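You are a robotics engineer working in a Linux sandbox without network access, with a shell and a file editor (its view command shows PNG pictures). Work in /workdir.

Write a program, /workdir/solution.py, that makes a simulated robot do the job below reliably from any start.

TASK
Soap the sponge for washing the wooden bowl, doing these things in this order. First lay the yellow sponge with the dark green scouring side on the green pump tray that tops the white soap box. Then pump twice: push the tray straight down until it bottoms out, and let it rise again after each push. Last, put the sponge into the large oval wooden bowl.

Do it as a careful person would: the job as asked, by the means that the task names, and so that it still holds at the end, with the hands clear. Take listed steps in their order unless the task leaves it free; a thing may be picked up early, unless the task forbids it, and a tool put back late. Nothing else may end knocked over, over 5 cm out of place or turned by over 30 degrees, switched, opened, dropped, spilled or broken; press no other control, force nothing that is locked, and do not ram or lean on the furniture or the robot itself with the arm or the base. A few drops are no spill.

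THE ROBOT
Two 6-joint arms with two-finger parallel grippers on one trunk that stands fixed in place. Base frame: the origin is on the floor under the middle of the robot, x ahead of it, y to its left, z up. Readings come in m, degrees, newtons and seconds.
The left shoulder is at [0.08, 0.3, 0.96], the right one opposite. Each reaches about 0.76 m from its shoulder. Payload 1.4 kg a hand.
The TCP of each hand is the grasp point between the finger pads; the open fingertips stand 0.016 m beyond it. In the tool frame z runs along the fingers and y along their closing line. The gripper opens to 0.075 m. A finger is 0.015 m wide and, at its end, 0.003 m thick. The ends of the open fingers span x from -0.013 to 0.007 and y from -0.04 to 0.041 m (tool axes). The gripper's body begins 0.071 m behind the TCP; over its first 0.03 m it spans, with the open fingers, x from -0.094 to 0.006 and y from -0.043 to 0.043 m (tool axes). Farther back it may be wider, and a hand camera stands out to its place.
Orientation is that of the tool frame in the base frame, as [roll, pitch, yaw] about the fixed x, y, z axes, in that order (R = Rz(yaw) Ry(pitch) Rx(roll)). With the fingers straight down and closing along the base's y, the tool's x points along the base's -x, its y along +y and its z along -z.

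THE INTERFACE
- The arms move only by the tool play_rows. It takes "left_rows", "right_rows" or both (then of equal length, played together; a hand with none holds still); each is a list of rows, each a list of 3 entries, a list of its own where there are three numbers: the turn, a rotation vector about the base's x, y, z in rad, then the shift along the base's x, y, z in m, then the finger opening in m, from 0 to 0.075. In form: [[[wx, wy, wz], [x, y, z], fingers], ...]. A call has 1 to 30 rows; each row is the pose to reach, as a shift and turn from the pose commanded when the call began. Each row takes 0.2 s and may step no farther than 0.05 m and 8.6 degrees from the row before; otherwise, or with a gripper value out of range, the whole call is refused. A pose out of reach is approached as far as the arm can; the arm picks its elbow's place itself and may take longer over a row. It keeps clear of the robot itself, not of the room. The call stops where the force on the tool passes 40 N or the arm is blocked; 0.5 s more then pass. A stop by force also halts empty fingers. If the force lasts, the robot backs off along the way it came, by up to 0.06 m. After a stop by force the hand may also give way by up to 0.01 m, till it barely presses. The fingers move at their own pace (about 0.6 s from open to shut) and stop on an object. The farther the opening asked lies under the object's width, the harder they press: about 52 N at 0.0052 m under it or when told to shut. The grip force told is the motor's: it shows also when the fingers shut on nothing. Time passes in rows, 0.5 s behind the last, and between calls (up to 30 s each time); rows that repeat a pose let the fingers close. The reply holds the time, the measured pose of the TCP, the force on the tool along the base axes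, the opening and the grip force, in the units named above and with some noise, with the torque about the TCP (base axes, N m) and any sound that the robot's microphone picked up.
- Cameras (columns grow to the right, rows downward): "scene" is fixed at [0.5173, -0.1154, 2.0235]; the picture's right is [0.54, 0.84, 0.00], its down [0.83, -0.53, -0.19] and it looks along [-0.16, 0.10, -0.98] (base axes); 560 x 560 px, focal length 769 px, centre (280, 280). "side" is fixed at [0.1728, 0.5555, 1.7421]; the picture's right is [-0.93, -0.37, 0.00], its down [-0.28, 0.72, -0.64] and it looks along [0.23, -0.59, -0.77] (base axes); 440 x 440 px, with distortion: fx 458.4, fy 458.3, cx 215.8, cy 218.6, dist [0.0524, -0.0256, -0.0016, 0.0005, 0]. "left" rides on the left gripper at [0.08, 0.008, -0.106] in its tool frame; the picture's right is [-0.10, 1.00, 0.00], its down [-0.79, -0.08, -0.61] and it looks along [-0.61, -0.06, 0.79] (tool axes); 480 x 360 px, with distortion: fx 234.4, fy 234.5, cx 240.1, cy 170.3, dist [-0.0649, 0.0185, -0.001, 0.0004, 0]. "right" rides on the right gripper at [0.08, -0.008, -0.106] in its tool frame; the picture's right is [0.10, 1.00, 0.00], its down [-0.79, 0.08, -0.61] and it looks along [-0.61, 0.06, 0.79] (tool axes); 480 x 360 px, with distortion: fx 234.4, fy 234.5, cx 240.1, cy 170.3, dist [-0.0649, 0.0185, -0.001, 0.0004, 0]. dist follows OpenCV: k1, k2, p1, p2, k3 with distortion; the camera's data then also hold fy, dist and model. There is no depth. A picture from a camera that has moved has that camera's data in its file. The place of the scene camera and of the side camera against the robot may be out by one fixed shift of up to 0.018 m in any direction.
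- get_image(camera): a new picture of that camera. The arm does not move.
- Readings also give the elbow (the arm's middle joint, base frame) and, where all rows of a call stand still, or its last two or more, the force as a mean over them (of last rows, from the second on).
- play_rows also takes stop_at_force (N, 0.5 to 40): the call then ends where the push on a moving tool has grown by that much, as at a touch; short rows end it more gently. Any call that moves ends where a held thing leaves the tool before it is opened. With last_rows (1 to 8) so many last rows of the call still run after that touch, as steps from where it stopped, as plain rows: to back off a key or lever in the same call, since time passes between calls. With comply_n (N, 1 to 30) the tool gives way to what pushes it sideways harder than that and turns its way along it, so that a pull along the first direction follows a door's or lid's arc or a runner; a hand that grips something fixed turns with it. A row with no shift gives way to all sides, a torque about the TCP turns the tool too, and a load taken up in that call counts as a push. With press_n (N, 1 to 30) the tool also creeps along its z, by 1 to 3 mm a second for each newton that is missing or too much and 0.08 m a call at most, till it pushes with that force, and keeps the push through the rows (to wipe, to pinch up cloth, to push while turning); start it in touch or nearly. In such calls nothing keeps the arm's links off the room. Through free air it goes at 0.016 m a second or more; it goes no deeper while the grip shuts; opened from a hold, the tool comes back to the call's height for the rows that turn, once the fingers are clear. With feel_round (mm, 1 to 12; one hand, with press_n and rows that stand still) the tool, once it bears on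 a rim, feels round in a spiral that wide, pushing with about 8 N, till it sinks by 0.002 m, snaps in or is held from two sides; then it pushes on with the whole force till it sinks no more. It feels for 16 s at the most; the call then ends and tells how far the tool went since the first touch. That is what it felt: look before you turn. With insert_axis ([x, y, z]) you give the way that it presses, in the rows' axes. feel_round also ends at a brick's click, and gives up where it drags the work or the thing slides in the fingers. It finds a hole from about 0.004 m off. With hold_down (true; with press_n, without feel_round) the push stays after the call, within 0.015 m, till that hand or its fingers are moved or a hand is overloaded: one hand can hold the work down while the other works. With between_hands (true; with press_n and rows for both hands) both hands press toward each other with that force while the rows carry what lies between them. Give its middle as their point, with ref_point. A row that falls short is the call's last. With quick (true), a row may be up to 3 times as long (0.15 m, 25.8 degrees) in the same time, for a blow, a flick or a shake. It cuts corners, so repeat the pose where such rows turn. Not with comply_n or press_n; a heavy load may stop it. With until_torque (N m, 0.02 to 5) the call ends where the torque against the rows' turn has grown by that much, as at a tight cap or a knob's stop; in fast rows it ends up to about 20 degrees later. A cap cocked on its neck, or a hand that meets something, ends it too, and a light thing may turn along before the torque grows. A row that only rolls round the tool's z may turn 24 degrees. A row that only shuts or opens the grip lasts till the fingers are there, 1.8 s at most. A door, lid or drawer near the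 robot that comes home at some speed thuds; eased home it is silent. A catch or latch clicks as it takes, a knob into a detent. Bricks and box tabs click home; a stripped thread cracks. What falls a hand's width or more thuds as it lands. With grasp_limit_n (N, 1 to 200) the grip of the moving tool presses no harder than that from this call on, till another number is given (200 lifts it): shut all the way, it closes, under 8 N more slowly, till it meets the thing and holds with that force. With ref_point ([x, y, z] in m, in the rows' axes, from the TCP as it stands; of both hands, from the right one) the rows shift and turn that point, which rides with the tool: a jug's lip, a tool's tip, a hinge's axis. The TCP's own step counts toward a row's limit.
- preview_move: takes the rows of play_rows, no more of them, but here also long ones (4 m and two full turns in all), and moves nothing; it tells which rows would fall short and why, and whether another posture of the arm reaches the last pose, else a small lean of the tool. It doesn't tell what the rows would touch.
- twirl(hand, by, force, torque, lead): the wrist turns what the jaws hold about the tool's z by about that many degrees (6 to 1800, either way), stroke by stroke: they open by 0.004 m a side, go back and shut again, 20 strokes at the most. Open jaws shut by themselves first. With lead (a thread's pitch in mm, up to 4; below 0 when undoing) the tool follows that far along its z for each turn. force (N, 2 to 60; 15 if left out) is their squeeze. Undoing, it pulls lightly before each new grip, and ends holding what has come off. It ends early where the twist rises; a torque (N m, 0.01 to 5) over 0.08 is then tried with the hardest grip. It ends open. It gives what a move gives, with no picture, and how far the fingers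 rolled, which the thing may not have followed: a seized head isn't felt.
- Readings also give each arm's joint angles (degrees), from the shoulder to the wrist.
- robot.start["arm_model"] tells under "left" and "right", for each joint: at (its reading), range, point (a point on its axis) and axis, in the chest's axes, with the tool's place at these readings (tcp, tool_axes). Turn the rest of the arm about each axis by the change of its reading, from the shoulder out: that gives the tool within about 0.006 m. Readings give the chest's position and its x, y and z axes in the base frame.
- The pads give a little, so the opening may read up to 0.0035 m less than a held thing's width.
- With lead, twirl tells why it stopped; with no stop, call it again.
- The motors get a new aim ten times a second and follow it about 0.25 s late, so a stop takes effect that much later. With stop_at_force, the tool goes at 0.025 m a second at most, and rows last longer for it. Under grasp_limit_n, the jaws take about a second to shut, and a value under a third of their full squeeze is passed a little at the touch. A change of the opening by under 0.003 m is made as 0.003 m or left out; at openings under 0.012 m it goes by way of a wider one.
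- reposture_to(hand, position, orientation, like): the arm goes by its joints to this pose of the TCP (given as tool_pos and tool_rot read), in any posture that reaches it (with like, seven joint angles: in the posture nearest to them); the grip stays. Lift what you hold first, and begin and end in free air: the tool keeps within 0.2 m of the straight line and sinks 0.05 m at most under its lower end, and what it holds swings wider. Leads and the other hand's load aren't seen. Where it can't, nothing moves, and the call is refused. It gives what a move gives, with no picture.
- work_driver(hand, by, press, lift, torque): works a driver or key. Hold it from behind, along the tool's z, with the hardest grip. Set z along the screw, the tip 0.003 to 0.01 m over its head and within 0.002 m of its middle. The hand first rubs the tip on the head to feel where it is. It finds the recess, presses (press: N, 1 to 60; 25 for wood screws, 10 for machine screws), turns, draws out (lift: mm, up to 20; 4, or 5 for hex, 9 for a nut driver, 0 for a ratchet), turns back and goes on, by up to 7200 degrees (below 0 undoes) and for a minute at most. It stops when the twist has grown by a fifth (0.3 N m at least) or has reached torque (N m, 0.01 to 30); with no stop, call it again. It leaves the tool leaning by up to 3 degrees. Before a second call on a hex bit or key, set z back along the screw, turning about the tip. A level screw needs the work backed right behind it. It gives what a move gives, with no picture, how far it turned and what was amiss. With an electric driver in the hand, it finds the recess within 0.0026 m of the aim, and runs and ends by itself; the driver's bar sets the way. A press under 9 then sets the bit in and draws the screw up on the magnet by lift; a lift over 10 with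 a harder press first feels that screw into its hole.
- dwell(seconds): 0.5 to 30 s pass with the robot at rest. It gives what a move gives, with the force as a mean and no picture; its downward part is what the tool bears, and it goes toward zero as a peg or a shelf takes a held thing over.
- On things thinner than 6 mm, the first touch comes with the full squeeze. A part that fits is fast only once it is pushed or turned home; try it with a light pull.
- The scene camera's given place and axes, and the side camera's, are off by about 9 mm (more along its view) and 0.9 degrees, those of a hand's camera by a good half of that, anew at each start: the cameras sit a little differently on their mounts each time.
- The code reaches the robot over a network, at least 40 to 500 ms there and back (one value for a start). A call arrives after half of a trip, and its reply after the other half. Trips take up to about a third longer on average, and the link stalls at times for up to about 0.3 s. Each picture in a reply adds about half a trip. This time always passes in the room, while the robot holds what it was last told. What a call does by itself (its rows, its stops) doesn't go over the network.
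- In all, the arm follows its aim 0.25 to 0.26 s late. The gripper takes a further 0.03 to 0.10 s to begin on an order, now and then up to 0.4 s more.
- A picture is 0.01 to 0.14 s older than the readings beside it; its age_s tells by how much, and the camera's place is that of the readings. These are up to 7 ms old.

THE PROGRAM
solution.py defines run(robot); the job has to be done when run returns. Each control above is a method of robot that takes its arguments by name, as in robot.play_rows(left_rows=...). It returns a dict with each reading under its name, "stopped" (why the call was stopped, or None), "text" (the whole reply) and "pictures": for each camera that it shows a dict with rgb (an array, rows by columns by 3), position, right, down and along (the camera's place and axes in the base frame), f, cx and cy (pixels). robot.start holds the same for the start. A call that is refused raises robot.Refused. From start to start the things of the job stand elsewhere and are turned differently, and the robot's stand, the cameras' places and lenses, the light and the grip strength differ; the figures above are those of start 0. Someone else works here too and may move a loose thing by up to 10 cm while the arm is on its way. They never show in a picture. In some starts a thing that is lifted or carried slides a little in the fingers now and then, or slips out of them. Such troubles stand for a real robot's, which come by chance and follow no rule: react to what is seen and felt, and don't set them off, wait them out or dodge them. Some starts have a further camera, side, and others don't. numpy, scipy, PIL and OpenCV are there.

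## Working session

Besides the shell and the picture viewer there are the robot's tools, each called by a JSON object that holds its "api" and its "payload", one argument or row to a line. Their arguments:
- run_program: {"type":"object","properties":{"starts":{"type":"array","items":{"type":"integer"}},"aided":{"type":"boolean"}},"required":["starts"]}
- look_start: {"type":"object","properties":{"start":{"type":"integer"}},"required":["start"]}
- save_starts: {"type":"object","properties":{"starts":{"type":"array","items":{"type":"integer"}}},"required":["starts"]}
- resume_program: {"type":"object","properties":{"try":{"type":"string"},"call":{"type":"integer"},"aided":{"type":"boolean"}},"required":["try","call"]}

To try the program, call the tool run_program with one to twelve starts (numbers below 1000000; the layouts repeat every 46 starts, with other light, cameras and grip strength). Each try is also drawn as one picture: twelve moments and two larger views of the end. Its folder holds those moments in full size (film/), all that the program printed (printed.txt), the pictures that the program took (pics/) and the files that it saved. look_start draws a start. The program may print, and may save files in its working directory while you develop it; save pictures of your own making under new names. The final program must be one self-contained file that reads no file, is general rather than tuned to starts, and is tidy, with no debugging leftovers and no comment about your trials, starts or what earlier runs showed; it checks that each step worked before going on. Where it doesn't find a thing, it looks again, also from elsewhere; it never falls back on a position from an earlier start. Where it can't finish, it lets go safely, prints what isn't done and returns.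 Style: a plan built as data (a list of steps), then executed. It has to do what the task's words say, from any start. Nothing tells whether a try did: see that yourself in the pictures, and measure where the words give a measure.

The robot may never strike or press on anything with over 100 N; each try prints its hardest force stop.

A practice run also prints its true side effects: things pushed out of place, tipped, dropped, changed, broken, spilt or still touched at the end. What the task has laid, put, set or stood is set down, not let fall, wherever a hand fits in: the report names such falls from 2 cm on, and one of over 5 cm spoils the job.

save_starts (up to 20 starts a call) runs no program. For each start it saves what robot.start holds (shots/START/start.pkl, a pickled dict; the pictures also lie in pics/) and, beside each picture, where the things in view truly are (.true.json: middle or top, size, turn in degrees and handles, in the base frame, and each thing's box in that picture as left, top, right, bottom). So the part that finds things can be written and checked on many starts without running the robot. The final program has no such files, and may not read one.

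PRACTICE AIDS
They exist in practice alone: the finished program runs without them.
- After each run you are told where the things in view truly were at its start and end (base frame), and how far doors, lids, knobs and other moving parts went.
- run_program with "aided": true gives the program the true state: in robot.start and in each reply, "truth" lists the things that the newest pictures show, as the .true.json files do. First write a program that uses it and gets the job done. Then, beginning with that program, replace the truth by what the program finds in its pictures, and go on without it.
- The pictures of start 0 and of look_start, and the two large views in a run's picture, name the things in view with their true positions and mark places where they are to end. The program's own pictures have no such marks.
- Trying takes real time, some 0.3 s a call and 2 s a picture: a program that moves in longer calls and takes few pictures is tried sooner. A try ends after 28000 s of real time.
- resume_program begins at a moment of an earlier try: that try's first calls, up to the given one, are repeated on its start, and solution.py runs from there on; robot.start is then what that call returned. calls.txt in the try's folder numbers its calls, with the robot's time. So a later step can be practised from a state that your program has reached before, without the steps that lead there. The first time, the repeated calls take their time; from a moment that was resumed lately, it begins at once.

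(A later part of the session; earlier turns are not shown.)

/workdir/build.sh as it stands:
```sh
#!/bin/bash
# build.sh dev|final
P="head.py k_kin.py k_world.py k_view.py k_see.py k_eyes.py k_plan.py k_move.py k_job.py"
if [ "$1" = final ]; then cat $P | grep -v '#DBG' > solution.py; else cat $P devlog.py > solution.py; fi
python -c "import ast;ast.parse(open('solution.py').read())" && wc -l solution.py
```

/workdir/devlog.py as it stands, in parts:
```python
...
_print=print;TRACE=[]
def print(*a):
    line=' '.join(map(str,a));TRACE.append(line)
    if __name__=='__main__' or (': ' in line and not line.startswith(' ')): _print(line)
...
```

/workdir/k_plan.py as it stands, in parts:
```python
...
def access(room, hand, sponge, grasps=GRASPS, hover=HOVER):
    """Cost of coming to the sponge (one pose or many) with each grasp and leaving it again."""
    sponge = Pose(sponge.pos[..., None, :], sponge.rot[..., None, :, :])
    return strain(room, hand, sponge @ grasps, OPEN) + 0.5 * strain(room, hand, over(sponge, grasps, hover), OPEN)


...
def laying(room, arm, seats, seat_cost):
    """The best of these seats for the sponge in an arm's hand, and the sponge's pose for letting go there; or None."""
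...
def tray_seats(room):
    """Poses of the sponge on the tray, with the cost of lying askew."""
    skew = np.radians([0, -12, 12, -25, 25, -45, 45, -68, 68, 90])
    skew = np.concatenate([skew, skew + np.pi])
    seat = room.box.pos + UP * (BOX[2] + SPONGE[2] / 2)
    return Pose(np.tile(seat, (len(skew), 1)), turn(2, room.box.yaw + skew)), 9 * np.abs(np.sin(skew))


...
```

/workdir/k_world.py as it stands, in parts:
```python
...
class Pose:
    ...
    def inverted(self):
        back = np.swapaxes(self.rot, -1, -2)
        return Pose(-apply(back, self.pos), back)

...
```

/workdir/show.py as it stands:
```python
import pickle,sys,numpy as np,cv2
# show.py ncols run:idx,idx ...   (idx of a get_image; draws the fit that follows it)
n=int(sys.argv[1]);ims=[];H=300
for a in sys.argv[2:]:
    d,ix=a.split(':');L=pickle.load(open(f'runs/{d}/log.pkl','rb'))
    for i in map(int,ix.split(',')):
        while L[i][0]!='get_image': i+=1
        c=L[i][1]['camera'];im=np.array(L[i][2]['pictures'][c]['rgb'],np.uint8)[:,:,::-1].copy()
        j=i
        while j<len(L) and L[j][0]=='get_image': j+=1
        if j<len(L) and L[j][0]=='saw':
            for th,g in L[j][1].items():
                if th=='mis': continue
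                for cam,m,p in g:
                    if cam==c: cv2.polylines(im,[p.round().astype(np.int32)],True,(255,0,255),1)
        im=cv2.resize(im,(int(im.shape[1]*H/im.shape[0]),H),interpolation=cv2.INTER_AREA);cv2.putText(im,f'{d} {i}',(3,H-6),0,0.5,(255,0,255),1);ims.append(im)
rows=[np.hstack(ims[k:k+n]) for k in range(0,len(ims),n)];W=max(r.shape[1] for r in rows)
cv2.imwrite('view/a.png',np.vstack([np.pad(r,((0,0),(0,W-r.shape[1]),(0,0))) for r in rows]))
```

```bash
cd /workdir && cat k_job.py
```

```text
# ---------------------------------------------------------------- the job
PARKED = np.radians([0, -38, 110, 85, 0, 0])
# Poses to survey from, for the left hand: place, heading and tilt in degrees.
LOOKOUTS = [([0.23, 0.205, 1.17], -25, 38), ([0.33, 0.11, 1.12], -28, 28), ([0.43, 0.21, 1.16], -8, 44)]
RELAY_COST = 7.0  # for setting the sponge down on the way and taking it anew
# The sponge gives more than the tray travels: a push has bottomed out at this depth, or sooner by so much a newton.
BOTTOM_DEPTH, DEPTH_PER_NEWTON = 0.035, 0.0012


class Job:
    """The steps of the job, and what is known of their outcome."""

    def __init__(self, robot):
        link, self.room = Link(robot), Room()
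        self.arms = {hand: Arm(link, self.room, hand) for hand in HANDS}
        self.eyes = Eyes(link, self.arms, self.room)
        self.oriented = self.in_bowl = False
        self.strokes = 0

    @property
    def carrier(self):
        return next((arm for arm in self.arms.values() if arm.held is not None), None)

    def park(self, arm):
        if np.abs(arm.joints - PARKED).max() > 0.15:
            arm.go(PARKED)

    def travel(self, arm, tool, gap=None):
        self.park(self.arms[HANDS[arm.hand == "left"]])
        arm.go(self.room.joints_for(arm.hand, tool)[0], gap)

    def look_from(self, arm, near, points, reach, steep=0.6):
        self.travel(arm, vantage(self.room, arm.hand, near, arm.held, self.eyes.mount[arm.hand], points, reach, steep))

    def look_out(self, arm, place, heading, tilt):
        """Go to a pose for surveying. A held sponge stays low over the worktop, and the hand off the furniture."""
        room, side = self.room, SIDE[arm.hand]
        place = np.array(place) * [1, side, 1]
        if arm.held is not None:
            place = np.array([max(place[0], room.front + 0.02), place[1] - 0.06, 1.09])
        if place[0] > 0.28:
            place[1] = max(place[1], room.right_end() + 0.14)
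        q = room.joints_for(arm.hand, Pose(place, tool_axes(np.radians(heading) * side, np.radians(tilt))))[0]
        if room.clearance(arm.hand, q, OPEN, arm.held)[1].min() > -0.005:
            arm.go(q, OPEN if arm.held is None else None)

    def rise(self, arm):
        """Lift a hand that is low over the worktop straight up."""
        tool = arm.tool
        if tool.pos[2] < WORKTOP + 0.09 and (self.room.bowl is None or bowl_reach(self.room.bowl.local(tool.pos)) > 1):
            arm.line(tool.shifted(UP * max(WORKTOP + 0.06 - tool.pos[2], 0.04)), 0.02)

    # -- handling the sponge
    def aim(self, arm, grasp):
        """Lead the open fingertips to either side of the sponge; tells whether the grasp still suits how it lies."""
        room, expected, drift, doubted = self.room, self.room.sponge, np.zeros(3), False
        height = HOVER if sees_end_only(grasp) else 0.036
        self.travel(arm, over(expected, grasp, HOVER), OPEN)
        for look in range(6):
            confirmed = self.eyes.close_up("sponge", arm.hand) < 0.008 and doubted
            moved, turned = np.linalg.norm(room.sponge.pos - expected.pos), angle_between(room.sponge.rot, expected.rot)
            if moved > 0.035 or turned > 0.3:
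                return False
            poised, across = over(room.sponge.shifted(drift), grasp, height), room.sponge.rot[:, 1]
            if not (arm.reaches(poised) and arm.reaches(room.sponge @ grasp)):
                return False
            off, askew = np.abs((arm.tool.pos - poised.pos) @ room.sponge.rot), angle_between(arm.tool.rot, poised.rot)
            print("  off", (off * 1000).round(), np.degrees(angle_between(arm.tool.rot, poised.rot)).round()) #DBG
            if np.all(off < [0.01, 0.003 + 0.0005 * look, 0.01]) and askew < 0.06 + 0.015 * look:
                for stage in np.arange(height - 0.016, 0.015, -0.012):
                    arm.move(over(room.sponge.shifted(drift), grasp, stage), 0.004)
                shift = self.eyes.glance("sponge", arm.hand)
                doubted = shift is None
                if confirmed or not doubted:
                    drift = drift if doubted else across * (across @ shift)
                    poised = over(room.sponge.shifted(drift), grasp, height)
                    print("  lateral %.1f" % (1000 * across @ (arm.tool.pos - poised.pos))) #DBG
                    if abs(across @ (arm.tool.pos - poised.pos)) < 0.003 + 0.0003 * look:
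                        break
            arm.move(poised)
        room.sponge = room.sponge.shifted(drift)
        return True

    def pick(self, arm, grasp):
        """The sponge bulges when it is pinched, so it is lifted off before the full squeeze."""
        if not self.aim(arm, grasp):
            return False
        arm.move(self.room.sponge @ grasp, 0.003)
        arm.link.robot.before(arm, self.room.sponge @ grasp) #DBG
        arm.grip(TOUCH)
        held = arm.tool.inverted() @ self.room.sponge
        arm.link.robot.before(arm, self.room.sponge @ grasp) #DBG
        arm.line(arm.tool.shifted(0.014 * UP))
        arm.grip(PINCH)
        if arm.holding() and arm["grip_force"] < 6:
            arm.link.robot.before(arm, self.room.sponge @ grasp) #DBG
            arm.grip(PINCH - 0.008)
        arm.held = Pose(held.pos * [1, 0, 1], held.rot)
        arm.link.robot.hold("gripped", arm) #DBG
        arm.check(None)
        lifted = arm.tool.shifted(0.03 * UP)
        if arm.line(lifted) and arm.holding():
            arm.line(lifted)
        arm.check(None)
        arm.link.robot.hold("lifted", arm) #DBG
        return True

    def lower(self, arm, pose):
        """The sponge stops just short of its seat, because the lightest push would work the pump."""
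        grasp = arm.held.inverted()
        self.travel(arm, over(pose, grasp, 0.035))
        arm.sink((pose @ grasp).shifted(0.009 * UP), 0.005)

    def release(self, arm):
        arm.link.robot.hold("release", arm) #DBG
        arm.held = None
        arm.grip(OPEN)

    def draw_off(self, arm):
        """Take the open fingers away from the sponge in short legs, keeping them centred on it."""
        sponge, tool = self.room.sponge, arm.tool
        across, out = sponge.rot[:, 1], way_out(tool, sponge)
        for height in (0.0, 0.008, 0.016, 0.024, 0.033, 0.045, HOVER):
            shift = self.eyes.glance("sponge", arm.hand) if height in (0.0, 0.016) else None
            if shift is not None:
                tool = tool.shifted(across * (across @ (sponge.pos + shift - tool.pos - 0.012 * tool.rot[:, 2])))
            arm.line(tool.shifted(height * out), 0.004)
            print("  leg %.0f: out %.0f side %.1f" % (1000 * height, 1000 * out @ (arm.tool.pos - tool.pos), 1000 * across @ (arm.tool.pos - tool.pos))) #DBG

    def leave(self, arm, seat):
        """A fingertip can catch the sponge's edge and lift it. If it shows there, or looks too near, it is put back."""
        room, misread = self.room, self.room.misread[arm.hand]
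        seat = seat.shifted(((arm.tool @ arm.held).pos - seat.pos) * [1, 1, 0])
        self.release(arm)
        tool = arm.tool
        for attempt in range(3):
            room.sponge, room.misread[arm.hand] = seat, misread
            if attempt:
                arm.move(tool, 0.003)
            self.draw_off(arm)
            if attempt < 2 and self.eyes.sees_sponge_caught(arm.hand):
                continue
            self.eyes.close_up("sponge", arm.hand)
            if room.misread[arm.hand].pos[2] < misread.pos[2] + 0.014:
                break

    def set_down(self, arm, seats, seat_cost):
        choice = laying(self.room, arm, seats, seat_cost)
        if choice is None:
            raise Setback("there is no free place for the sponge")
        seat, pose = choice
        self.lower(arm, pose)
        self.leave(arm, seat)

    def put_aside(self, arm):
        seats = worktop_seats(self.room)
        self.set_down(arm, seats, 10 * np.linalg.norm(seats.pos - arm.tool.pos, axis=1))

    def fetch(self, goal):
        """Take the sponge with a grasp that suits the goal's costs, by way of a place on the worktop if need be."""
        room = self.room
        if all(np.isinf(goal[hand].min()) for hand in HANDS):
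            raise Setback("the sponge's next place lies out of reach")
        for _ in range(6):
            if afloat(room.sponge, room.box):
                raise Setback("the sponge or the soap box has been moved")
            start = {hand: access(room, hand, room.sponge) + GRASP_COST for hand in HANDS}
            direct = {hand: start[hand] + goal[hand] for hand in HANDS}
            seats = worktop_seats(room)
            there = {hand: access(room, hand, seats) for hand in HANDS}
            onward = np.min([np.min(there[hand] + GRASP_COST + goal[hand], 1) for hand in HANDS], 0)
            relay = {hand: start[hand] + aslant(there[hand]) + onward[:, None] + RELAY_COST for hand in HANDS}
            taker, helper = (min(HANDS, key=lambda hand: cost[hand].min(initial=np.inf)) for cost in (direct, relay))
            print("fetch", taker, direct[taker].min().round(1), np.degrees(np.arccos(-GRASPS.rot[direct[taker].argmin(), 2, 2])).round(), GRASPS.pos[direct[taker].argmin(), 0], "relay", helper, relay[helper].min(initial=np.inf).round(1)) #DBG
            if relay[helper].min(initial=np.inf) < direct[taker].min():
                if self.pick(self.arms[helper], GRASPS[relay[helper].min(0).argmin()]):
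                    self.set_down(self.arms[helper], seats, onward)
            elif np.isinf(direct[taker].min()):
                self.draw_nearer()
            elif self.pick(self.arms[taker], GRASPS[direct[taker].argmin()]):
                return self.arms[taker]
        raise Setback("no grasp on the sponge was found")

    def draw_nearer(self):
        """Hook the fingertips behind a sponge that no hand can take as it lies, and pull it over the worktop."""
        room = self.room
        cost, hand, hook, pull = cheapest(sweep(room, hand, quarter) for hand in HANDS for quarter in range(4))
        print("sweep", cost, hand, pull, np.degrees(np.arccos(-(room.sponge @ hook).rot[2, 2]))) #DBG
        if np.isinf(cost):
            raise Setback("the sponge lies out of reach")
        arm, expected = self.arms[hand], room.sponge
        self.travel(arm, (expected @ hook).shifted(HOVER * UP + 0.5 * pull), SHUT)
        self.eyes.close_up("sponge", hand)
        if np.linalg.norm(room.sponge.pos - expected.pos) < 0.035:
            tool = room.sponge @ hook
            arm.move(tool.shifted(0.026 * UP), 0.004)
            arm.move(tool, 0.003)
            arm.link.robot.get_image(camera=hand) #DBG
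            arm.move(tool.shifted(pull), 0.01)
            arm.link.robot.get_image(camera=hand) #DBG
            room.sponge = room.sponge.shifted(0.9 * pull)
            arm.line(arm.tool.shifted(HOVER * UP))
            self.eyes.close_up("sponge", hand)

    def bowl_goal(self):
        """For each hand and grasp, the cost of putting the sponge into the bowl."""
        return {hand: bowl_release(self.room, hand, HOLDS)[1][HOLD_OF] for hand in HANDS}

    # -- the steps
    def find_things(self):
        """Survey the worktop, from one lookout after another until all things have been seen."""
        carrier, missing = self.carrier, {"sponge", "box", "bowl"}
        for lookout in LOOKOUTS:
            for arm in [carrier] if carrier else sorted(self.arms.values(), key=lambda a: -a.tool.pos[0]):
                self.rise(arm)
                self.look_out(arm, *lookout)
            missing &= self.eyes.survey(with_sponge=carrier is None)
            if not missing:
                self.oriented = True
                return
        raise Setback("not to be seen: the " + " and the ".join(sorted(missing)))

    def lay_on_tray(self):
        """Lay the sponge on the tray, turned so that it can be taken on to the bowl."""
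        room = self.room
        seats, askew = tray_seats(room)
        bowl_goal = self.bowl_goal()
        onward = np.min([access(room, hand, seats) + GRASP_COST + bowl_goal[hand] for hand in HANDS], (0, 2))
        askew = askew + np.minimum(onward - min(onward.min(), 99), RELAY_COST)
        tray_goal = {hand: np.min(aslant(access(room, hand, seats)) + askew[:, None], 0) for hand in HANDS}
        arm = self.carrier or self.fetch(tray_goal)

        def best_seat():
            choice = laying(room, arm, tray_seats(room)[0], askew)
            if choice is None:
                self.put_aside(arm)
                raise Setback("the tray cannot be reached with this grasp")
            return choice

        for look in range(3):
            self.look_from(arm, best_seat()[1] @ arm.held.inverted(), room.box.carry(TRAY_FACE), 0.1)
            arm.link.robot.hold("vantage", arm) #DBG
            confirmed = self.eyes.close_up("box", arm.hand) < 0.015 and look > 0
            seat, pose = best_seat()
            self.lower(arm, pose)
            if confirmed or self.eyes.glance("box", arm.hand) is not None:
                return self.leave(arm, seat)
            arm.check(arm.line(arm.tool.shifted(0.04 * UP)))

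    def pump(self):
        """One stroke through the sponge. It counts if soap came, and if the sponge has stayed on the tray."""
        room = self.room
        if self.carrier or not room.sponge_on_tray():
            return self.lay_on_tray()
        if not self.eyes.soaped:
            self.strokes = 0
        expected = room.sponge
        _, hand, tool = cheapest(press(room, hand, self.arms[hand].tool) for hand in HANDS)
        arm = self.arms[hand]
        aside = 0.04 * UP + 0.015 * level_unit((tool @ self.eyes.mount[hand]).pos - tool.pos)
        self.travel(arm, tool.shifted(aside), SHUT)
        self.eyes.close_up("sponge", hand)
        if not room.sponge_on_tray():
            raise Setback("the sponge or the soap box has been moved")
        tool = tool.shifted(room.sponge.pos - expected.pos)
        arm.move(tool.shifted(0.012 * UP), 0.003)
        arm.play(arm.reading[None], rest=2)
        idle, poised = arm["wrist_force"][2], arm.ordered
        stopped = arm.line(tool.shifted(-0.032 * UP), 0.008, rest=3)
        for _ in range(10):
            depth, force = tool.pos[2] - arm.tool.pos[2], arm["wrist_force"][2] - idle
            print("  push %s tilt %.0f: %.1f mm %.1f N" % (hand, np.degrees(np.arccos(-tool.rot[2, 2])), depth * 1000, force), arm.link.robot.tray()) #DBG
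            if stopped or depth + DEPTH_PER_NEWTON * force > BOTTOM_DEPTH:
                break
            stopped = arm.line(Pose(tool.pos * [1, 1, 0] + (arm.tool.pos[2] - 0.012) * UP, tool.rot), 0.006, rest=3)
        self.strokes += depth > 0.012
        if stopped:
            arm.line(arm.tool.shifted(0.04 * UP))
        else:
            arm.retrace(poised.shifted(0.015 * UP))
        arm.move(tool.shifted(aside), 0.008)
        if self.eyes.close_up("sponge", hand) > 0.03:
            self.strokes -= depth > 0.012

    def near_rim(self, arm):
        """The point of the bowl's rim that faces an arm, and the level direction from the arm to the bowl."""
        bowl = self.room.bowl
        out = level_unit(bowl.pos - arm_base(arm.hand))
        return bowl.pos - out / bowl_reach(out @ bowl.rot) + BOWL[2] * UP, out

    def dip_into_bowl(self, arm, tool, away, sure):
        """Bring the sponge over the rim, down, and to rest; tells whether the bowl kept its place all the while."""
        path = arm.way_to(self.room.joints_for(arm.hand, tool.shifted(0.4 * away))[0])
        high = (arm.tool_at(path) @ arm.held).pos[:, 2] > WORKTOP + BOWL[2] + 0.035
        rest = tool.shifted(-0.005 * hangs(tool @ arm.held) * UP)
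        for move, goal in ((arm.go, path[np.flatnonzero(high).max(initial=0)]), (arm.go, path[-1]), (arm.set_on, rest)):
            move(goal)
            if not (sure or self.eyes.bowl_has_stayed()):
                return False
        return True

    def leave_in_bowl(self, arm, away):
        """Let go, draw back, and feel with the fingers whether the sponge has come along; if so, put it back."""
        tool, held = arm.tool, arm.held
        self.room.sponge = tool @ held
        for attempt in range(1, 4):
            self.release(arm)
            arm.line(tool.shifted(0.01 * UP))
            arm.line(tool.shifted(away))
            arm.grip(PINCH)
            print("  left", away, arm["finger_gap"], arm["grip_force"]) #DBG
            if not arm.holding():
                return
            arm.held = held
            arm.set_on(tool.shifted(0.15 * attempt * away))
        raise Setback("the sponge does not come off the fingers")

    def put_in_bowl(self):
        """Set the sponge down inside the bowl, and look in after it."""
        room = self.room
        if not self.carrier and bowl_reach(room.bowl.local(room.sponge.pos)) < 0.9:
            self.in_bowl = True
            return
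        arm = self.carrier or self.fetch(self.bowl_goal())
        for look in range(3):
            rim, out = self.near_rim(arm)
            facing = Pose(rim - 0.12 * out, tool_axes(heading_of(out), np.radians(30)))
            self.look_from(arm, facing, room.bowl.carry(SHAPES["bowl"][::5]), 0.1)
            arm.link.robot.hold("vantage", arm) #DBG
            confirmed = self.eyes.close_up("bowl", arm.hand, *self.eyes.fixed) < 0.025 and look > 0
            tools, cost = bowl_release(room, arm.hand, arm.held[None], breed=60)
            print("bowl", cost.round(1), "drop %.0f" % (1000 * bowl_settling(room.bowl.inverted() @ tools[0] @ arm.held)[0]), np.degrees(room.joints_for(arm.hand, tools[0])[0]).round(), (tools[0] @ arm.held).pos, (tools[0] @ arm.held).rot[2]) #DBG
            if np.isinf(cost[0]):
                self.put_aside(arm)
                raise Setback("the bowl cannot be reached with this grasp")
            way_back, away = arm.joints, bowl_exit(room, arm.hand, tools[0])
            if self.dip_into_bowl(arm, tools[0], away, confirmed):
                break
        else:
            raise Setback("the bowl does not stay where it is")
        self.leave_in_bowl(arm, away)
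        arm.go(way_back)
        sideways = Pose(rim + 0.05 * UP, tool_axes(heading_of(out), 1.0, 0.0, np.pi / 2 * SIDE[arm.hand]))
        self.look_from(arm, sideways, room.sponge.carry(SHAPES["sponge"][::20]), 0.08, steep=0.95)
        self.in_bowl = self.eyes.sees_sponge_in_bowl(arm.hand)
        if not self.in_bowl:
            raise Setback("the sponge is not to be seen in the bowl")

    def clear_hands(self):
        for arm in sorted(self.arms.values(), key=lambda a: -a.tool.pos[0]):
            self.rise(arm)
            self.park(arm)

    def hands_clear(self):
        return all(np.abs(arm.joints - PARKED).max() <= 0.15 for arm in self.arms.values())

    # -- running the plan
    def carry_out(self, name, act, done):
        """Work at one step until its check holds; tells whether it came to that."""
        for _ in range(8):
            try:
                if not self.oriented:
                    self.find_things()
                if not done(self):
                    act(self)
            except Setback as setback:
                print(f"{name}: {setback}")
                self.oriented = False
            if self.oriented and done(self):
                return True
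        return False

    def give_up(self):
        """Set the sponge down if it is in a hand, and take the hands away."""
        for action in (lambda: self.carrier and self.put_aside(self.carrier), self.clear_hands):
            try:
                action()
            except Setback as setback:
                print(setback)


# Each step: what it is, how it is done, and how to tell that it worked.
PLAN = [
    ("find the sponge, the soap box and the bowl", Job.find_things, lambda job: job.oriented),
    ("lay the sponge on the tray", Job.lay_on_tray, lambda job: not job.carrier and job.room.sponge_on_tray()),
    ("pump the first time", Job.pump, lambda job: job.strokes >= 1 and job.eyes.soaped),
    ("pump the second time", Job.pump, lambda job: job.strokes >= 2),
    ("put the sponge into the bowl", Job.put_in_bowl, lambda job: job.in_bowl),
    ("take the hands clear", Job.clear_hands, Job.hands_clear),
]


def run(robot):
    job = Job(robot)
    for number, step in enumerate(PLAN):
        robot.mark(step[0]) #DBG
        if not job.carry_out(*step):
            job.give_up()
            print("Not done: " + "; ".join(name for name, _, _ in PLAN[number:]))
            return
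    print("Done: the sponge is soaped and lies in the bowl.")
```

```bash
cd /workdir && export OMP_NUM_THREADS=1 && python show.py 3 036_start109:34,44,50,55,66,76,80,85,90 && cat runs/036_start109/printed.txt | tail -30
```

```text
lay the sponge on the tray: the box is not to be seen where it was
lay the sponge on the tray: the box is not to be seen where it was
lay the sponge on the tray: the box is not to be seen where it was
Done: the sponge is soaped and lies in the bowl.
tray peaks [8.0, 8.0, 3.1]
```

View /workdir/view/a.png

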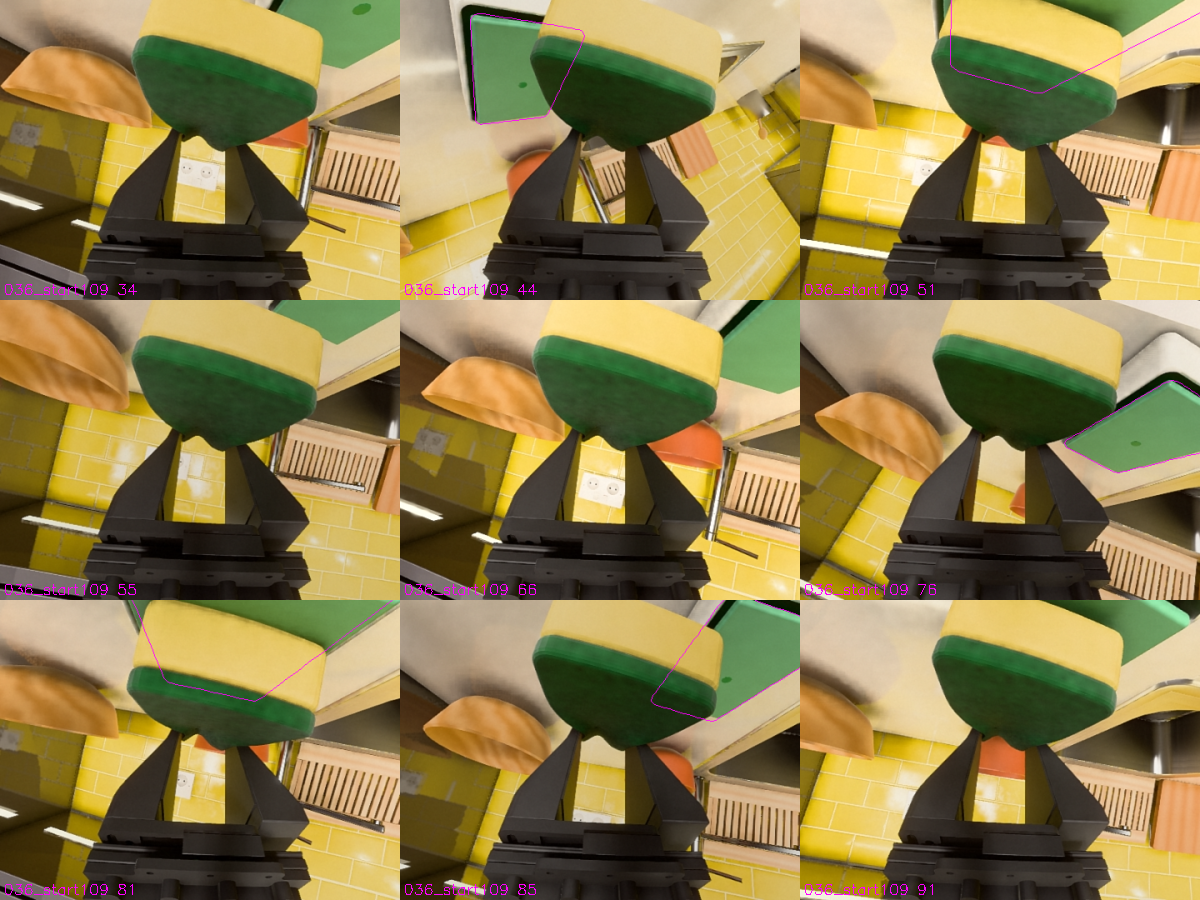

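```bash
cd /workdir && cat vanttest.py; cat devlog.py | head -120; grep -h "saw box\|NONE" runs/03[456]*/trace.txt | grep -v bowl | awk '{print $3,$4}' | sort | uniq -c | sort -k3 | head -60
```

```text
import sys,pickle,glob,re,inspect
exec(open('replay.py').read())
src=open('k_plan.py').read();src=src[src.index('def vantage'):].replace('    if np.isinf(cost.min())','    global D;D=locals()\n    if np.isinf(cost.min())');exec(src)
for d in sorted(sum([glob.glob(f'runs/{p}') for p in sys.argv[1:]],[])):
    try: L=pickle.load(open(d+'/log.pkl','rb'));tr=open(d+'/trace.txt').read()
    except Exception: continue
    m=re.search(r'(\d+) lifted (.) .*?true-believed \[(.*?)\].*\nseat (\d+).*\n.*vantage.*\n.*?saw (\S+ \S+)',tr)
    if not m: continue
    i0=int(m[1]);h={'l':'left','r':'right'}[m[2]];e=np.array(m[3].split(),float)/1000
    fr=FR(L[0][2]);lg=Logged(fr);job=Job(lg);room=job.room;room.front=0.39
    for i,(n,k,r) in enumerate(L[:i0+1]):
        lg.note(r)
        if n=='play_rows': job.eyes.link.state=r
        if n=='saw' and 'mis' in k:
            hh,p,w,q,th=k['mis'];room.misread[hh]=Pose(p,spin_of(np.radians(w)))
    for t in('sponge','box','bowl'): setattr(room,t,lg.true(t))
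    arm=job.arms[h];held=arm.tool.inverted()@room.sponge.shifted(-e)
    seats,askew=tray_seats(room);c=access(room,h,seats,held.inverted()[None],hover=0.02)[:,0]+askew;near=seats[c.argmin()]@held.inverted()
    t0=time.time();v=vantage(room,h,near,held,job.eyes.mount[h],room.box.carry(TRAY_FACE),*ARGS) if (ARGS:=eval(__import__('os').environ.get('A','(0.08,0.6)'))) else 0
    k=D['cost'].argmin();s=D['seen'].mean(1);fin=np.isfinite(D['cost'])
    print(d[5:],m[5],'tilt %.0f'%np.degrees(np.arccos(-near.rot[2,2])),'seen %.2f graz %.2f cost %.1f'%(s[k],D['grazing'][k],D['cost'][k]),'shift',((v.pos-near.pos)*1000).round(),'swing %.0f'%np.degrees(angle_between(v.rot,near.rot)),'feasible',fin.sum(),'best seen %.2f'%s[fin].max(),'%.1fs'%(time.time()-t0))


import pickle, traceback
np.set_printoptions(precision=3, suppress=True, linewidth=200)
_print=print;TRACE=[]
def print(*a):
    line=' '.join(map(str,a));TRACE.append(line)
    if __name__=='__main__' or (': ' in line and not line.startswith(' ')): _print(line)
class Logged:
    def __init__(s,robot):
        s._r=robot;s.start=robot.start;s.Refused=robot.Refused;s.log=[('start',{},robot.start)];s.T={};s.note(robot.start);s.n=0
    def note(s,rep):
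        for t in rep.get('truth',[]): s.T[t['name']]=t
    def __getattr__(s,name):
        f=getattr(s._r,name)
        def call(**k):
            rep=f(**k);s.log.append((name,k,rep));s.note(rep);s.n+=1;return rep
        return call
    def mark(s,*a): s.log.append(('mark',a,{}));print('==',len(s.log)-1,'#%d'%s.n,*a)
    def save(s):
        pickle.dump(s.log,open('log.pkl','wb'));open('trace.txt','w').write('\n'.join(TRACE)+'\n')
        tr=[t['now'] for _,_,r in s.log for t in r.get('truth',[]) if t['name']=='soap caddy tray'];peaks=[];m=0
        for v in tr+[0]:
            if v>0.0015: m=max(m,v)
            elif m: peaks.append(round(m*1000,1));m=0
        if tr: _print('tray peaks',peaks)
    def before(s,arm,goal):
        t=s.true('sponge')
        print('  %d before g%.1f off %s'%(len(s.log),arm['grip_force'],((arm.tool.pos-goal.pos)@t.rot*1000).round(1) if t else ''),t and t.pos)
    def tray(s): return s.T.get('soap caddy tray',{}).get('now')
    def true(s,name):
        T=s.T
        if name=='sponge':
            if 'sponge' not in T: return None
            c=np.array(T['sponge']['corners']);e=c[1]-c[0];f=c[2]-c[1];e=e if np.linalg.norm(e[:2])>np.linalg.norm(f[:2]) else f
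            return Pose(np.array(T['sponge']['centre']),turn(2,np.arctan2(e[1],e[0])))
        t=T.get('washing-up soap caddy' if name=='box' else 'wooden dough bowl')
        return t and Pose(np.array(t['centre'][:2]+[t['foot_top_z'][0]]),turn(2,np.radians(t['yaw'])))
    def saw(s,eyes,groups,views,found=()):
        o='  %d saw'%(len(s.log)-1);rec={}
        for n,g in groups.items():
            p=getattr(eyes.room,n);t=s.true(n)
            o+=' %s %s'%(n,'/'.join('%.2f'%x.merit for x in g))
            o+=' d%s %.0f°'%(((p.pos-t.pos)*1000).round().astype(int),(np.degrees(p.yaw-t.yaw)+90)%180-90) if t else ' %s %.0f°'%(p.pos,np.degrees(p.yaw))
            rec[n]=[(next(c for c,v in views.items() if v is x.view),x.merit,x.view.project(x.view.rim((x.skew@x.pose).carry(SHAPES[x.shape]))[0])) for x in g]
        hs=[h for h in HANDS if h in views]
        if len(hs)==1 and groups:
            m=eyes.room.misread[hs[0]];w=np.degrees(Rotation.from_matrix(m.rot).as_rotvec())
            o+=' mis z%.0f %s'%(m.pos[2]*1000,w.round().astype(int));rec['mis']=(hs[0],m.pos,w,eyes.arms[hs[0]].joints,{n:(getattr(eyes.room,n).pos,s.true(n) and s.true(n).pos) for n in groups})
        if not groups: o+=' NONE '+' '.join('%.2f'%x.merit for x in found[:5])
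        print(o+(' S' if eyes.soaped else ''));s.log.append(('saw',rec,{}))
    def glanced(s,eyes,hand,thing,view,shift,fit):
        p=(view.tool@eyes.arms[hand].tool.inverted()@getattr(eyes.room,thing)).shifted(shift)
        print('  %d glance %s %.2f %s'%(len(s.log)-1,thing,fit,(shift@getattr(eyes.room,thing).rot*1000).round().astype(int)))
        s.log.append(('saw',{thing:[(hand,fit,view.project(view.rim(p.carry(SHAPES[SHOWN_BY[thing][-1]]))[0]))]},{}))
    def hold(s,what,arm):
        t=s.true('sponge');o='  %d %s %s g%.1f %.0fmm'%(len(s.log),what,arm.hand[0],arm['grip_force'],1000*arm['finger_gap'])
        if t: o+=' true-believed %s top %.0f at %s'%(((t.pos-(arm.tool@arm.held).pos)*1000).round().astype(int),1000*(s.T['sponge']['top_z']-t.pos[2]),t.pos)
        print(o);s.get_image(camera=arm.hand)
_run=run
def run(robot):
    robot=Logged(robot)
    try: _run(robot)
    finally:
        robot.save()
      1 NONE 0.14
      4 NONE 0.16
      1 NONE 0.19
      1 box 0.26
      1 box 0.32
      1 box 0.40
      2 box 0.41
      1 box 0.50
      2 box 0.54
      1 box 0.55
      1 box 0.57
      1 box 0.60
      1 box 0.62
      2 box 0.63
      1 box 0.64
      2 box 0.66
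      2 box 0.67
      4 box 0.68
      2 box 0.69
      2 box 0.71
      3 box 0.72
      3 box 0.73
      1 box 0.75
      2 box 0.76
      2 box 0.77
      5 box 0.78
      1 box 0.80
      1 box 0.81
      1 box 0.83
      1 box 0.84
      3 NONE S
```

```bash
cd /workdir && export OMP_NUM_THREADS=1 && (A='(0.1,0.6)' python vanttest.py '03[56]_*' > /tmp/v1.txt 2>&1 &  A='(0.16,0.6)' python vanttest.py '03[56]_*' > /tmp/v2.txt 2>&1; wait); cat /tmp/v1.txt; echo; cat /tmp/v2.txt; grep -n "NONE" runs/03[456]*/trace.txt
```

```text
Traceback (most recent call last):
  File "/workdir/vanttest.py", line 19, in <module>
    t0=time.time();v=vantage(room,h,near,held,job.eyes.mount[h],room.box.carry(TRAY_FACE),*ARGS) if (ARGS:=eval(__import__('os').environ.get('A','(0.08,0.6)'))) else 0
                     ~~~~~~~^^^^^^^^^^^^^^^^^^^^^^^^^^^^^^^^^^^^^^^^^^^^^^^^^^^^^^^^^^^^^^^^^^^^
  File "<string>", line 21, in vantage
Setback: the right arm has no place to look from

Traceback (most recent call last):
  File "/workdir/vanttest.py", line 19, in <module>
    t0=time.time();v=vantage(room,h,near,held,job.eyes.mount[h],room.box.carry(TRAY_FACE),*ARGS) if (ARGS:=eval(__import__('os').environ.get('A','(0.08,0.6)'))) else 0
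                     ~~~~~~~^^^^^^^^^^^^^^^^^^^^^^^^^^^^^^^^^^^^^^^^^^^^^^^^^^^^^^^^^^^^^^^^^^^^
  File "<string>", line 21, in vantage
Setback: the right arm has no place to look from
runs/034_start81/trace.txt:52:  101 saw NONE  S
runs/035_start81/trace.txt:53:  102 saw NONE  S
runs/035_start99/trace.txt:57:  113 saw NONE 0.16 0.12 0.09 0.09 0.08 S
runs/036_start108/trace.txt:31:  58 saw NONE 0.16 0.15 0.15 0.03 0.03
runs/036_start109/trace.txt:17:  35 saw NONE 0.16 0.14 0.13 0.12
runs/036_start109/trace.txt:27:  56 saw NONE 0.14 0.10
runs/036_start109/trace.txt:32:  67 saw NONE 0.19 0.10
runs/036_start110/trace.txt:50:  99 saw NONE  S
runs/036_start116/trace.txt:86:  158 saw NONE 0.16 0.16 0.03 0.03 0.00 S
```

```bash
cd /workdir && export OMP_NUM_THREADS=1 && ./build.sh dev && python - <<'E'
s=open('vanttest.py').read()
s=s.replace("seats,askew=tray_seats(room);c=access(room,h,seats,held.inverted()[None],hover=0.02)[:,0]+askew;near=seats[c.argmin()]@held.inverted()",
"seats,askew=tray_seats(room);arm.held=held;ch=laying(room,arm,seats,askew)\n    if ch is None: _print(d,'none');continue\n    near=ch[1]@held.inverted()")
s=s.replace("    print(d[5:]","    _print(d[5:]")
open('vanttest.py','w').write(s)
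E
cat replay.py | head -20; (A='(0.1,0.6)' python vanttest.py '03[56]_*' > /tmp/v1.txt 2>&1 &  A='(0.16,0.6)' python vanttest.py '03[56]_*' > /tmp/v2.txt 2>&1; wait); grep -v ^seat /tmp/v1.txt; echo; grep -v ^seat /tmp/v2.txt
```

```text
1801 solution.py
import sys,time,pickle
exec(open('solution.py').read())
class FR:
    def __init__(s,st): s.start=st;s.Refused=Exception;s.pics={}
    def get_image(s,camera): return {'pictures':{camera:s.pics[camera]}}
def replay(d,want):
    """yields (i, job, camera) at each get_image, with the room set to the truth"""
    L=pickle.load(open('runs/'+d+'/log.pkl','rb'));fr=FR(L[0][2]);lg=Logged(fr);job=Job(lg);lg.saw=lambda *a:None
    job.room.front=0.4;job.room.left=0.2
    for i,(n,k,r) in enumerate(L):
        lg.note(r)
        if n=='play_rows': job.eyes.link.state=r
        if n=='get_image':
            fr.pics[k['camera']]=r['pictures'][k['camera']];lg.log=lg.log[:1]
            for t in('sponge','box','bowl'): setattr(job.room,t,lg.true(t))
            if want(i,L): yield i,job,k['camera'],L
            elif k['camera'] in HANDS and job.arms[k['camera']]['finger_gap']>0.073: job.eyes.view(k['camera'])
035_start100 box 0.66 tilt 50 seen 1.00 graz 0.16 cost 4.3 shift [-14. -59.  70.] swing 1 feasible 7432 best seen 1.00 0.2s
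035_start101 box 0.68 tilt 40 seen 0.60 graz 0.00 cost 10.3 shift [ 37. -95.  89.] swing 21 feasible 5148 best seen 0.85 0.2s
035_start102 box 0.75 tilt 40 seen 1.00 graz 0.01 cost 3.3 shift [-83.  29. 117.] swing 0 feasible 5864 best seen 1.00 0.2s
035_start103 box 0.67 tilt 40 seen 1.00 graz 0.00 cost 6.0 shift [-93. -90.  87.] swing 25 feasible 8589 best seen 1.00 0.2s
035_start104 box 0.72 tilt 40 seen 1.00 graz 0.09 cost 3.9 shift [-18.  59.  84.] swing 7 feasible 7571 best seen 1.00 0.2s
035_start105 box 0.78 tilt 39 seen 1.00 graz 0.02 cost 3.6 shift [-82.  86. 106.] swing 2 feasible 11021 best seen 1.00 0.2s
035_start81 box 0.78 tilt 40 seen 1.00 graz 0.03 cost 4.2 shift [-23. -84. 114.] swing 3 feasible 7595 best seen 1.00 0.2s
035_start83 box 0.64 tilt 38 seen 0.80 graz 0.01 cost 6.4 shift [-96.  66.  88.] swing 4 feasible 12325 best seen 0.90 0.3s
035_start95 box 0.78 tilt 59 seen 1.00 graz 0.16 cost 5.3 shift [-37. -53.  79.] swing 9 feasible 8291 best seen 1.00 0.2s
035_start97 box 0.73 tilt 21 seen 0.90 graz 0.00 cost 3.8 shift [-67. -81.  49.] swing 0 feasible 8076 best seen 1.00 0.2s
035_start98 box 0.66 tilt 40 seen 0.85 graz 0.05 cost 5.9 shift [-82.  81.  90.] swing 1 feasible 12786 best seen 1.00 0.3s
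035_start99 box 0.57 tilt 29 seen 0.85 graz 0.02 cost 5.8 shift [-61. -95.  74.] swing 8 feasible 12792 best seen 0.90 0.2s
036_start106 box 0.68 tilt 40 seen 0.95 graz 0.00 cost 3.0 shift [-90.  44.  30.] swing 1 feasible 4460 best seen 1.00 0.1s
036_start107 box 0.76 tilt 41 seen 0.80 graz 0.02 cost 6.3 shift [-90. -20.  66.] swing 11 feasible 14413 best seen 0.95 0.3s
036_start108 box 0.73 tilt 60 seen 1.00 graz 0.19 cost 5.9 shift [-46. -58.  69.] swing 11 feasible 6228 best seen 1.00 0.2s
036_start109 NONE 0.16 tilt 50 seen 0.40 graz 0.01 cost 13.1 shift [-77. -92.  90.] swing 9 feasible 6094 best seen 0.45 0.2s
036_start110 box 0.63 tilt 60 seen 1.00 graz 0.14 cost 5.5 shift [-76.  30.  81.] swing 15 feasible 7341 best seen 1.00 0.2s
036_start111 box 0.73 tilt 59 seen 1.00 graz 0.21 cost 5.6 shift [-59. -53.  68.] swing 6 feasible 5721 best seen 1.00 0.1s
036_start112 box 0.81 tilt 40 seen 0.85 graz 0.02 cost 5.6 shift [-75.  77. 113.] swing 1 feasible 13581 best seen 1.00 0.3s
036_start113 box 0.78 tilt 40 seen 0.70 graz 0.07 cost 7.7 shift [-25.  75.  47.] swing 5 feasible 12839 best seen 1.00 0.3s
036_start114 box 0.72 tilt 31 seen 0.75 graz 0.00 cost 7.1 shift [98. 57. 53.] swing 12 feasible 14710 best seen 0.85 0.3s
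036_start115 box 0.54 tilt 61 seen 1.00 graz 0.24 cost 5.9 shift [-32. -59.  64.] swing 6 feasible 6423 best seen 1.00 0.2s
036_start116 box 0.69 tilt 40 seen 0.80 graz 0.03 cost 6.5 shift [-95.   7.  76.] swing 8 feasible 9172 best seen 1.00 0.2s
036_start117 box 0.76 tilt 59 seen 1.00 graz 0.17 cost 5.3 shift [-24. -40.  65.] swing 15 feasible 6375 best seen 1.00 0.2s

035_start100 box 0.66 tilt 50 seen 1.00 graz 0.10 cost 3.6 shift [-23. -85.  97.] swing 9 feasible 5538 best seen 1.00 0.2s
035_start101 box 0.68 tilt 40 seen 0.70 graz 0.01 cost 7.9 shift [  36. -135.  130.] swing 21 feasible 4006 best seen 1.00 0.1s
035_start102 box 0.75 tilt 40 seen 1.00 graz 0.03 cost 2.3 shift [-84.  43. 115.] swing 1 feasible 4618 best seen 1.00 0.1s
035_start103 box 0.67 tilt 40 seen 1.00 graz 0.01 cost 3.3 shift [-138.  124.  158.] swing 1 feasible 6086 best seen 1.00 0.2s
035_start104 box 0.72 tilt 40 seen 1.00 graz 0.07 cost 3.2 shift [-96.  63. 110.] swing 4 feasible 4769 best seen 1.00 0.1s
035_start105 box 0.78 tilt 39 seen 1.00 graz 0.00 cost 2.3 shift [-108.   -7.  137.] swing 3 feasible 6966 best seen 1.00 0.2s
035_start81 box 0.78 tilt 40 seen 1.00 graz 0.01 cost 2.8 shift [-42. -97. 129.] swing 11 feasible 5178 best seen 1.00 0.1s
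035_start83 box 0.64 tilt 38 seen 0.90 graz 0.03 cost 4.4 shift [-136.   79.  121.] swing 0 feasible 7253 best seen 1.00 0.2s
035_start95 box 0.78 tilt 59 seen 1.00 graz 0.14 cost 4.3 shift [-37. -27.  71.] swing 22 feasible 6195 best seen 1.00 0.2s
035_start97 box 0.73 tilt 21 seen 0.95 graz 0.00 cost 3.7 shift [-12. 142.  91.] swing 17 feasible 3896 best seen 1.00 0.1s
035_start98 box 0.66 tilt 40 seen 0.95 graz 0.02 cost 3.9 shift [-116.  115.  125.] swing 8 feasible 7724 best seen 1.00 0.2s
035_start99 box 0.57 tilt 29 seen 0.95 graz 0.00 cost 4.0 shift [-67. 154. 130.] swing 10 feasible 7105 best seen 1.00 0.2s
036_start106 box 0.68 tilt 40 seen 1.00 graz 0.00 cost 1.9 shift [-118.   60.   57.] swing 0 feasible 1998 best seen 1.00 0.1s
036_start107 box 0.76 tilt 41 seen 0.95 graz 0.00 cost 4.6 shift [ 65. 150.  88.] swing 35 feasible 8505 best seen 1.00 0.2s
036_start108 box 0.73 tilt 60 seen 1.00 graz 0.12 cost 4.6 shift [-69. -22.  94.] swing 32 feasible 5002 best seen 1.00 0.1s
036_start109 NONE 0.16 tilt 50 seen 0.95 graz 0.03 cost 8.4 shift [-116. -154.  135.] swing 57 feasible 4327 best seen 0.95 0.1s
036_start110 box 0.63 tilt 60 seen 1.00 graz 0.14 cost 4.4 shift [-83.  43.  82.] swing 19 feasible 5948 best seen 1.00 0.1s
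036_start111 box 0.73 tilt 59 seen 1.00 graz 0.09 cost 4.5 shift [-100.  -83.  118.] swing 21 feasible 4655 best seen 1.00 0.1s
036_start112 box 0.81 tilt 40 seen 1.00 graz 0.00 cost 2.9 shift [-115.  109.  158.] swing 1 feasible 9112 best seen 1.00 0.2s
036_start113 box 0.78 tilt 40 seen 0.90 graz 0.00 cost 4.8 shift [-42. 102.  76.] swing 26 feasible 7258 best seen 1.00 0.2s
036_start114 box 0.72 tilt 31 seen 0.95 graz 0.01 cost 3.9 shift [108. 120.  80.] swing 18 feasible 7055 best seen 1.00 0.2s
036_start115 box 0.54 tilt 61 seen 1.00 graz 0.01 cost 4.6 shift [ -73. -121.  172.] swing 32 feasible 5211 best seen 1.00 0.2s
036_start116 box 0.69 tilt 40 seen 1.00 graz 0.06 cost 3.8 shift [-145.   40.  121.] swing 10 feasible 5791 best seen 1.00 0.1s
036_start117 box 0.76 tilt 59 seen 1.00 graz 0.00 cost 4.0 shift [ 20. -63. 122.] swing 39 feasible 5283 best seen 1.00 0.2s
```

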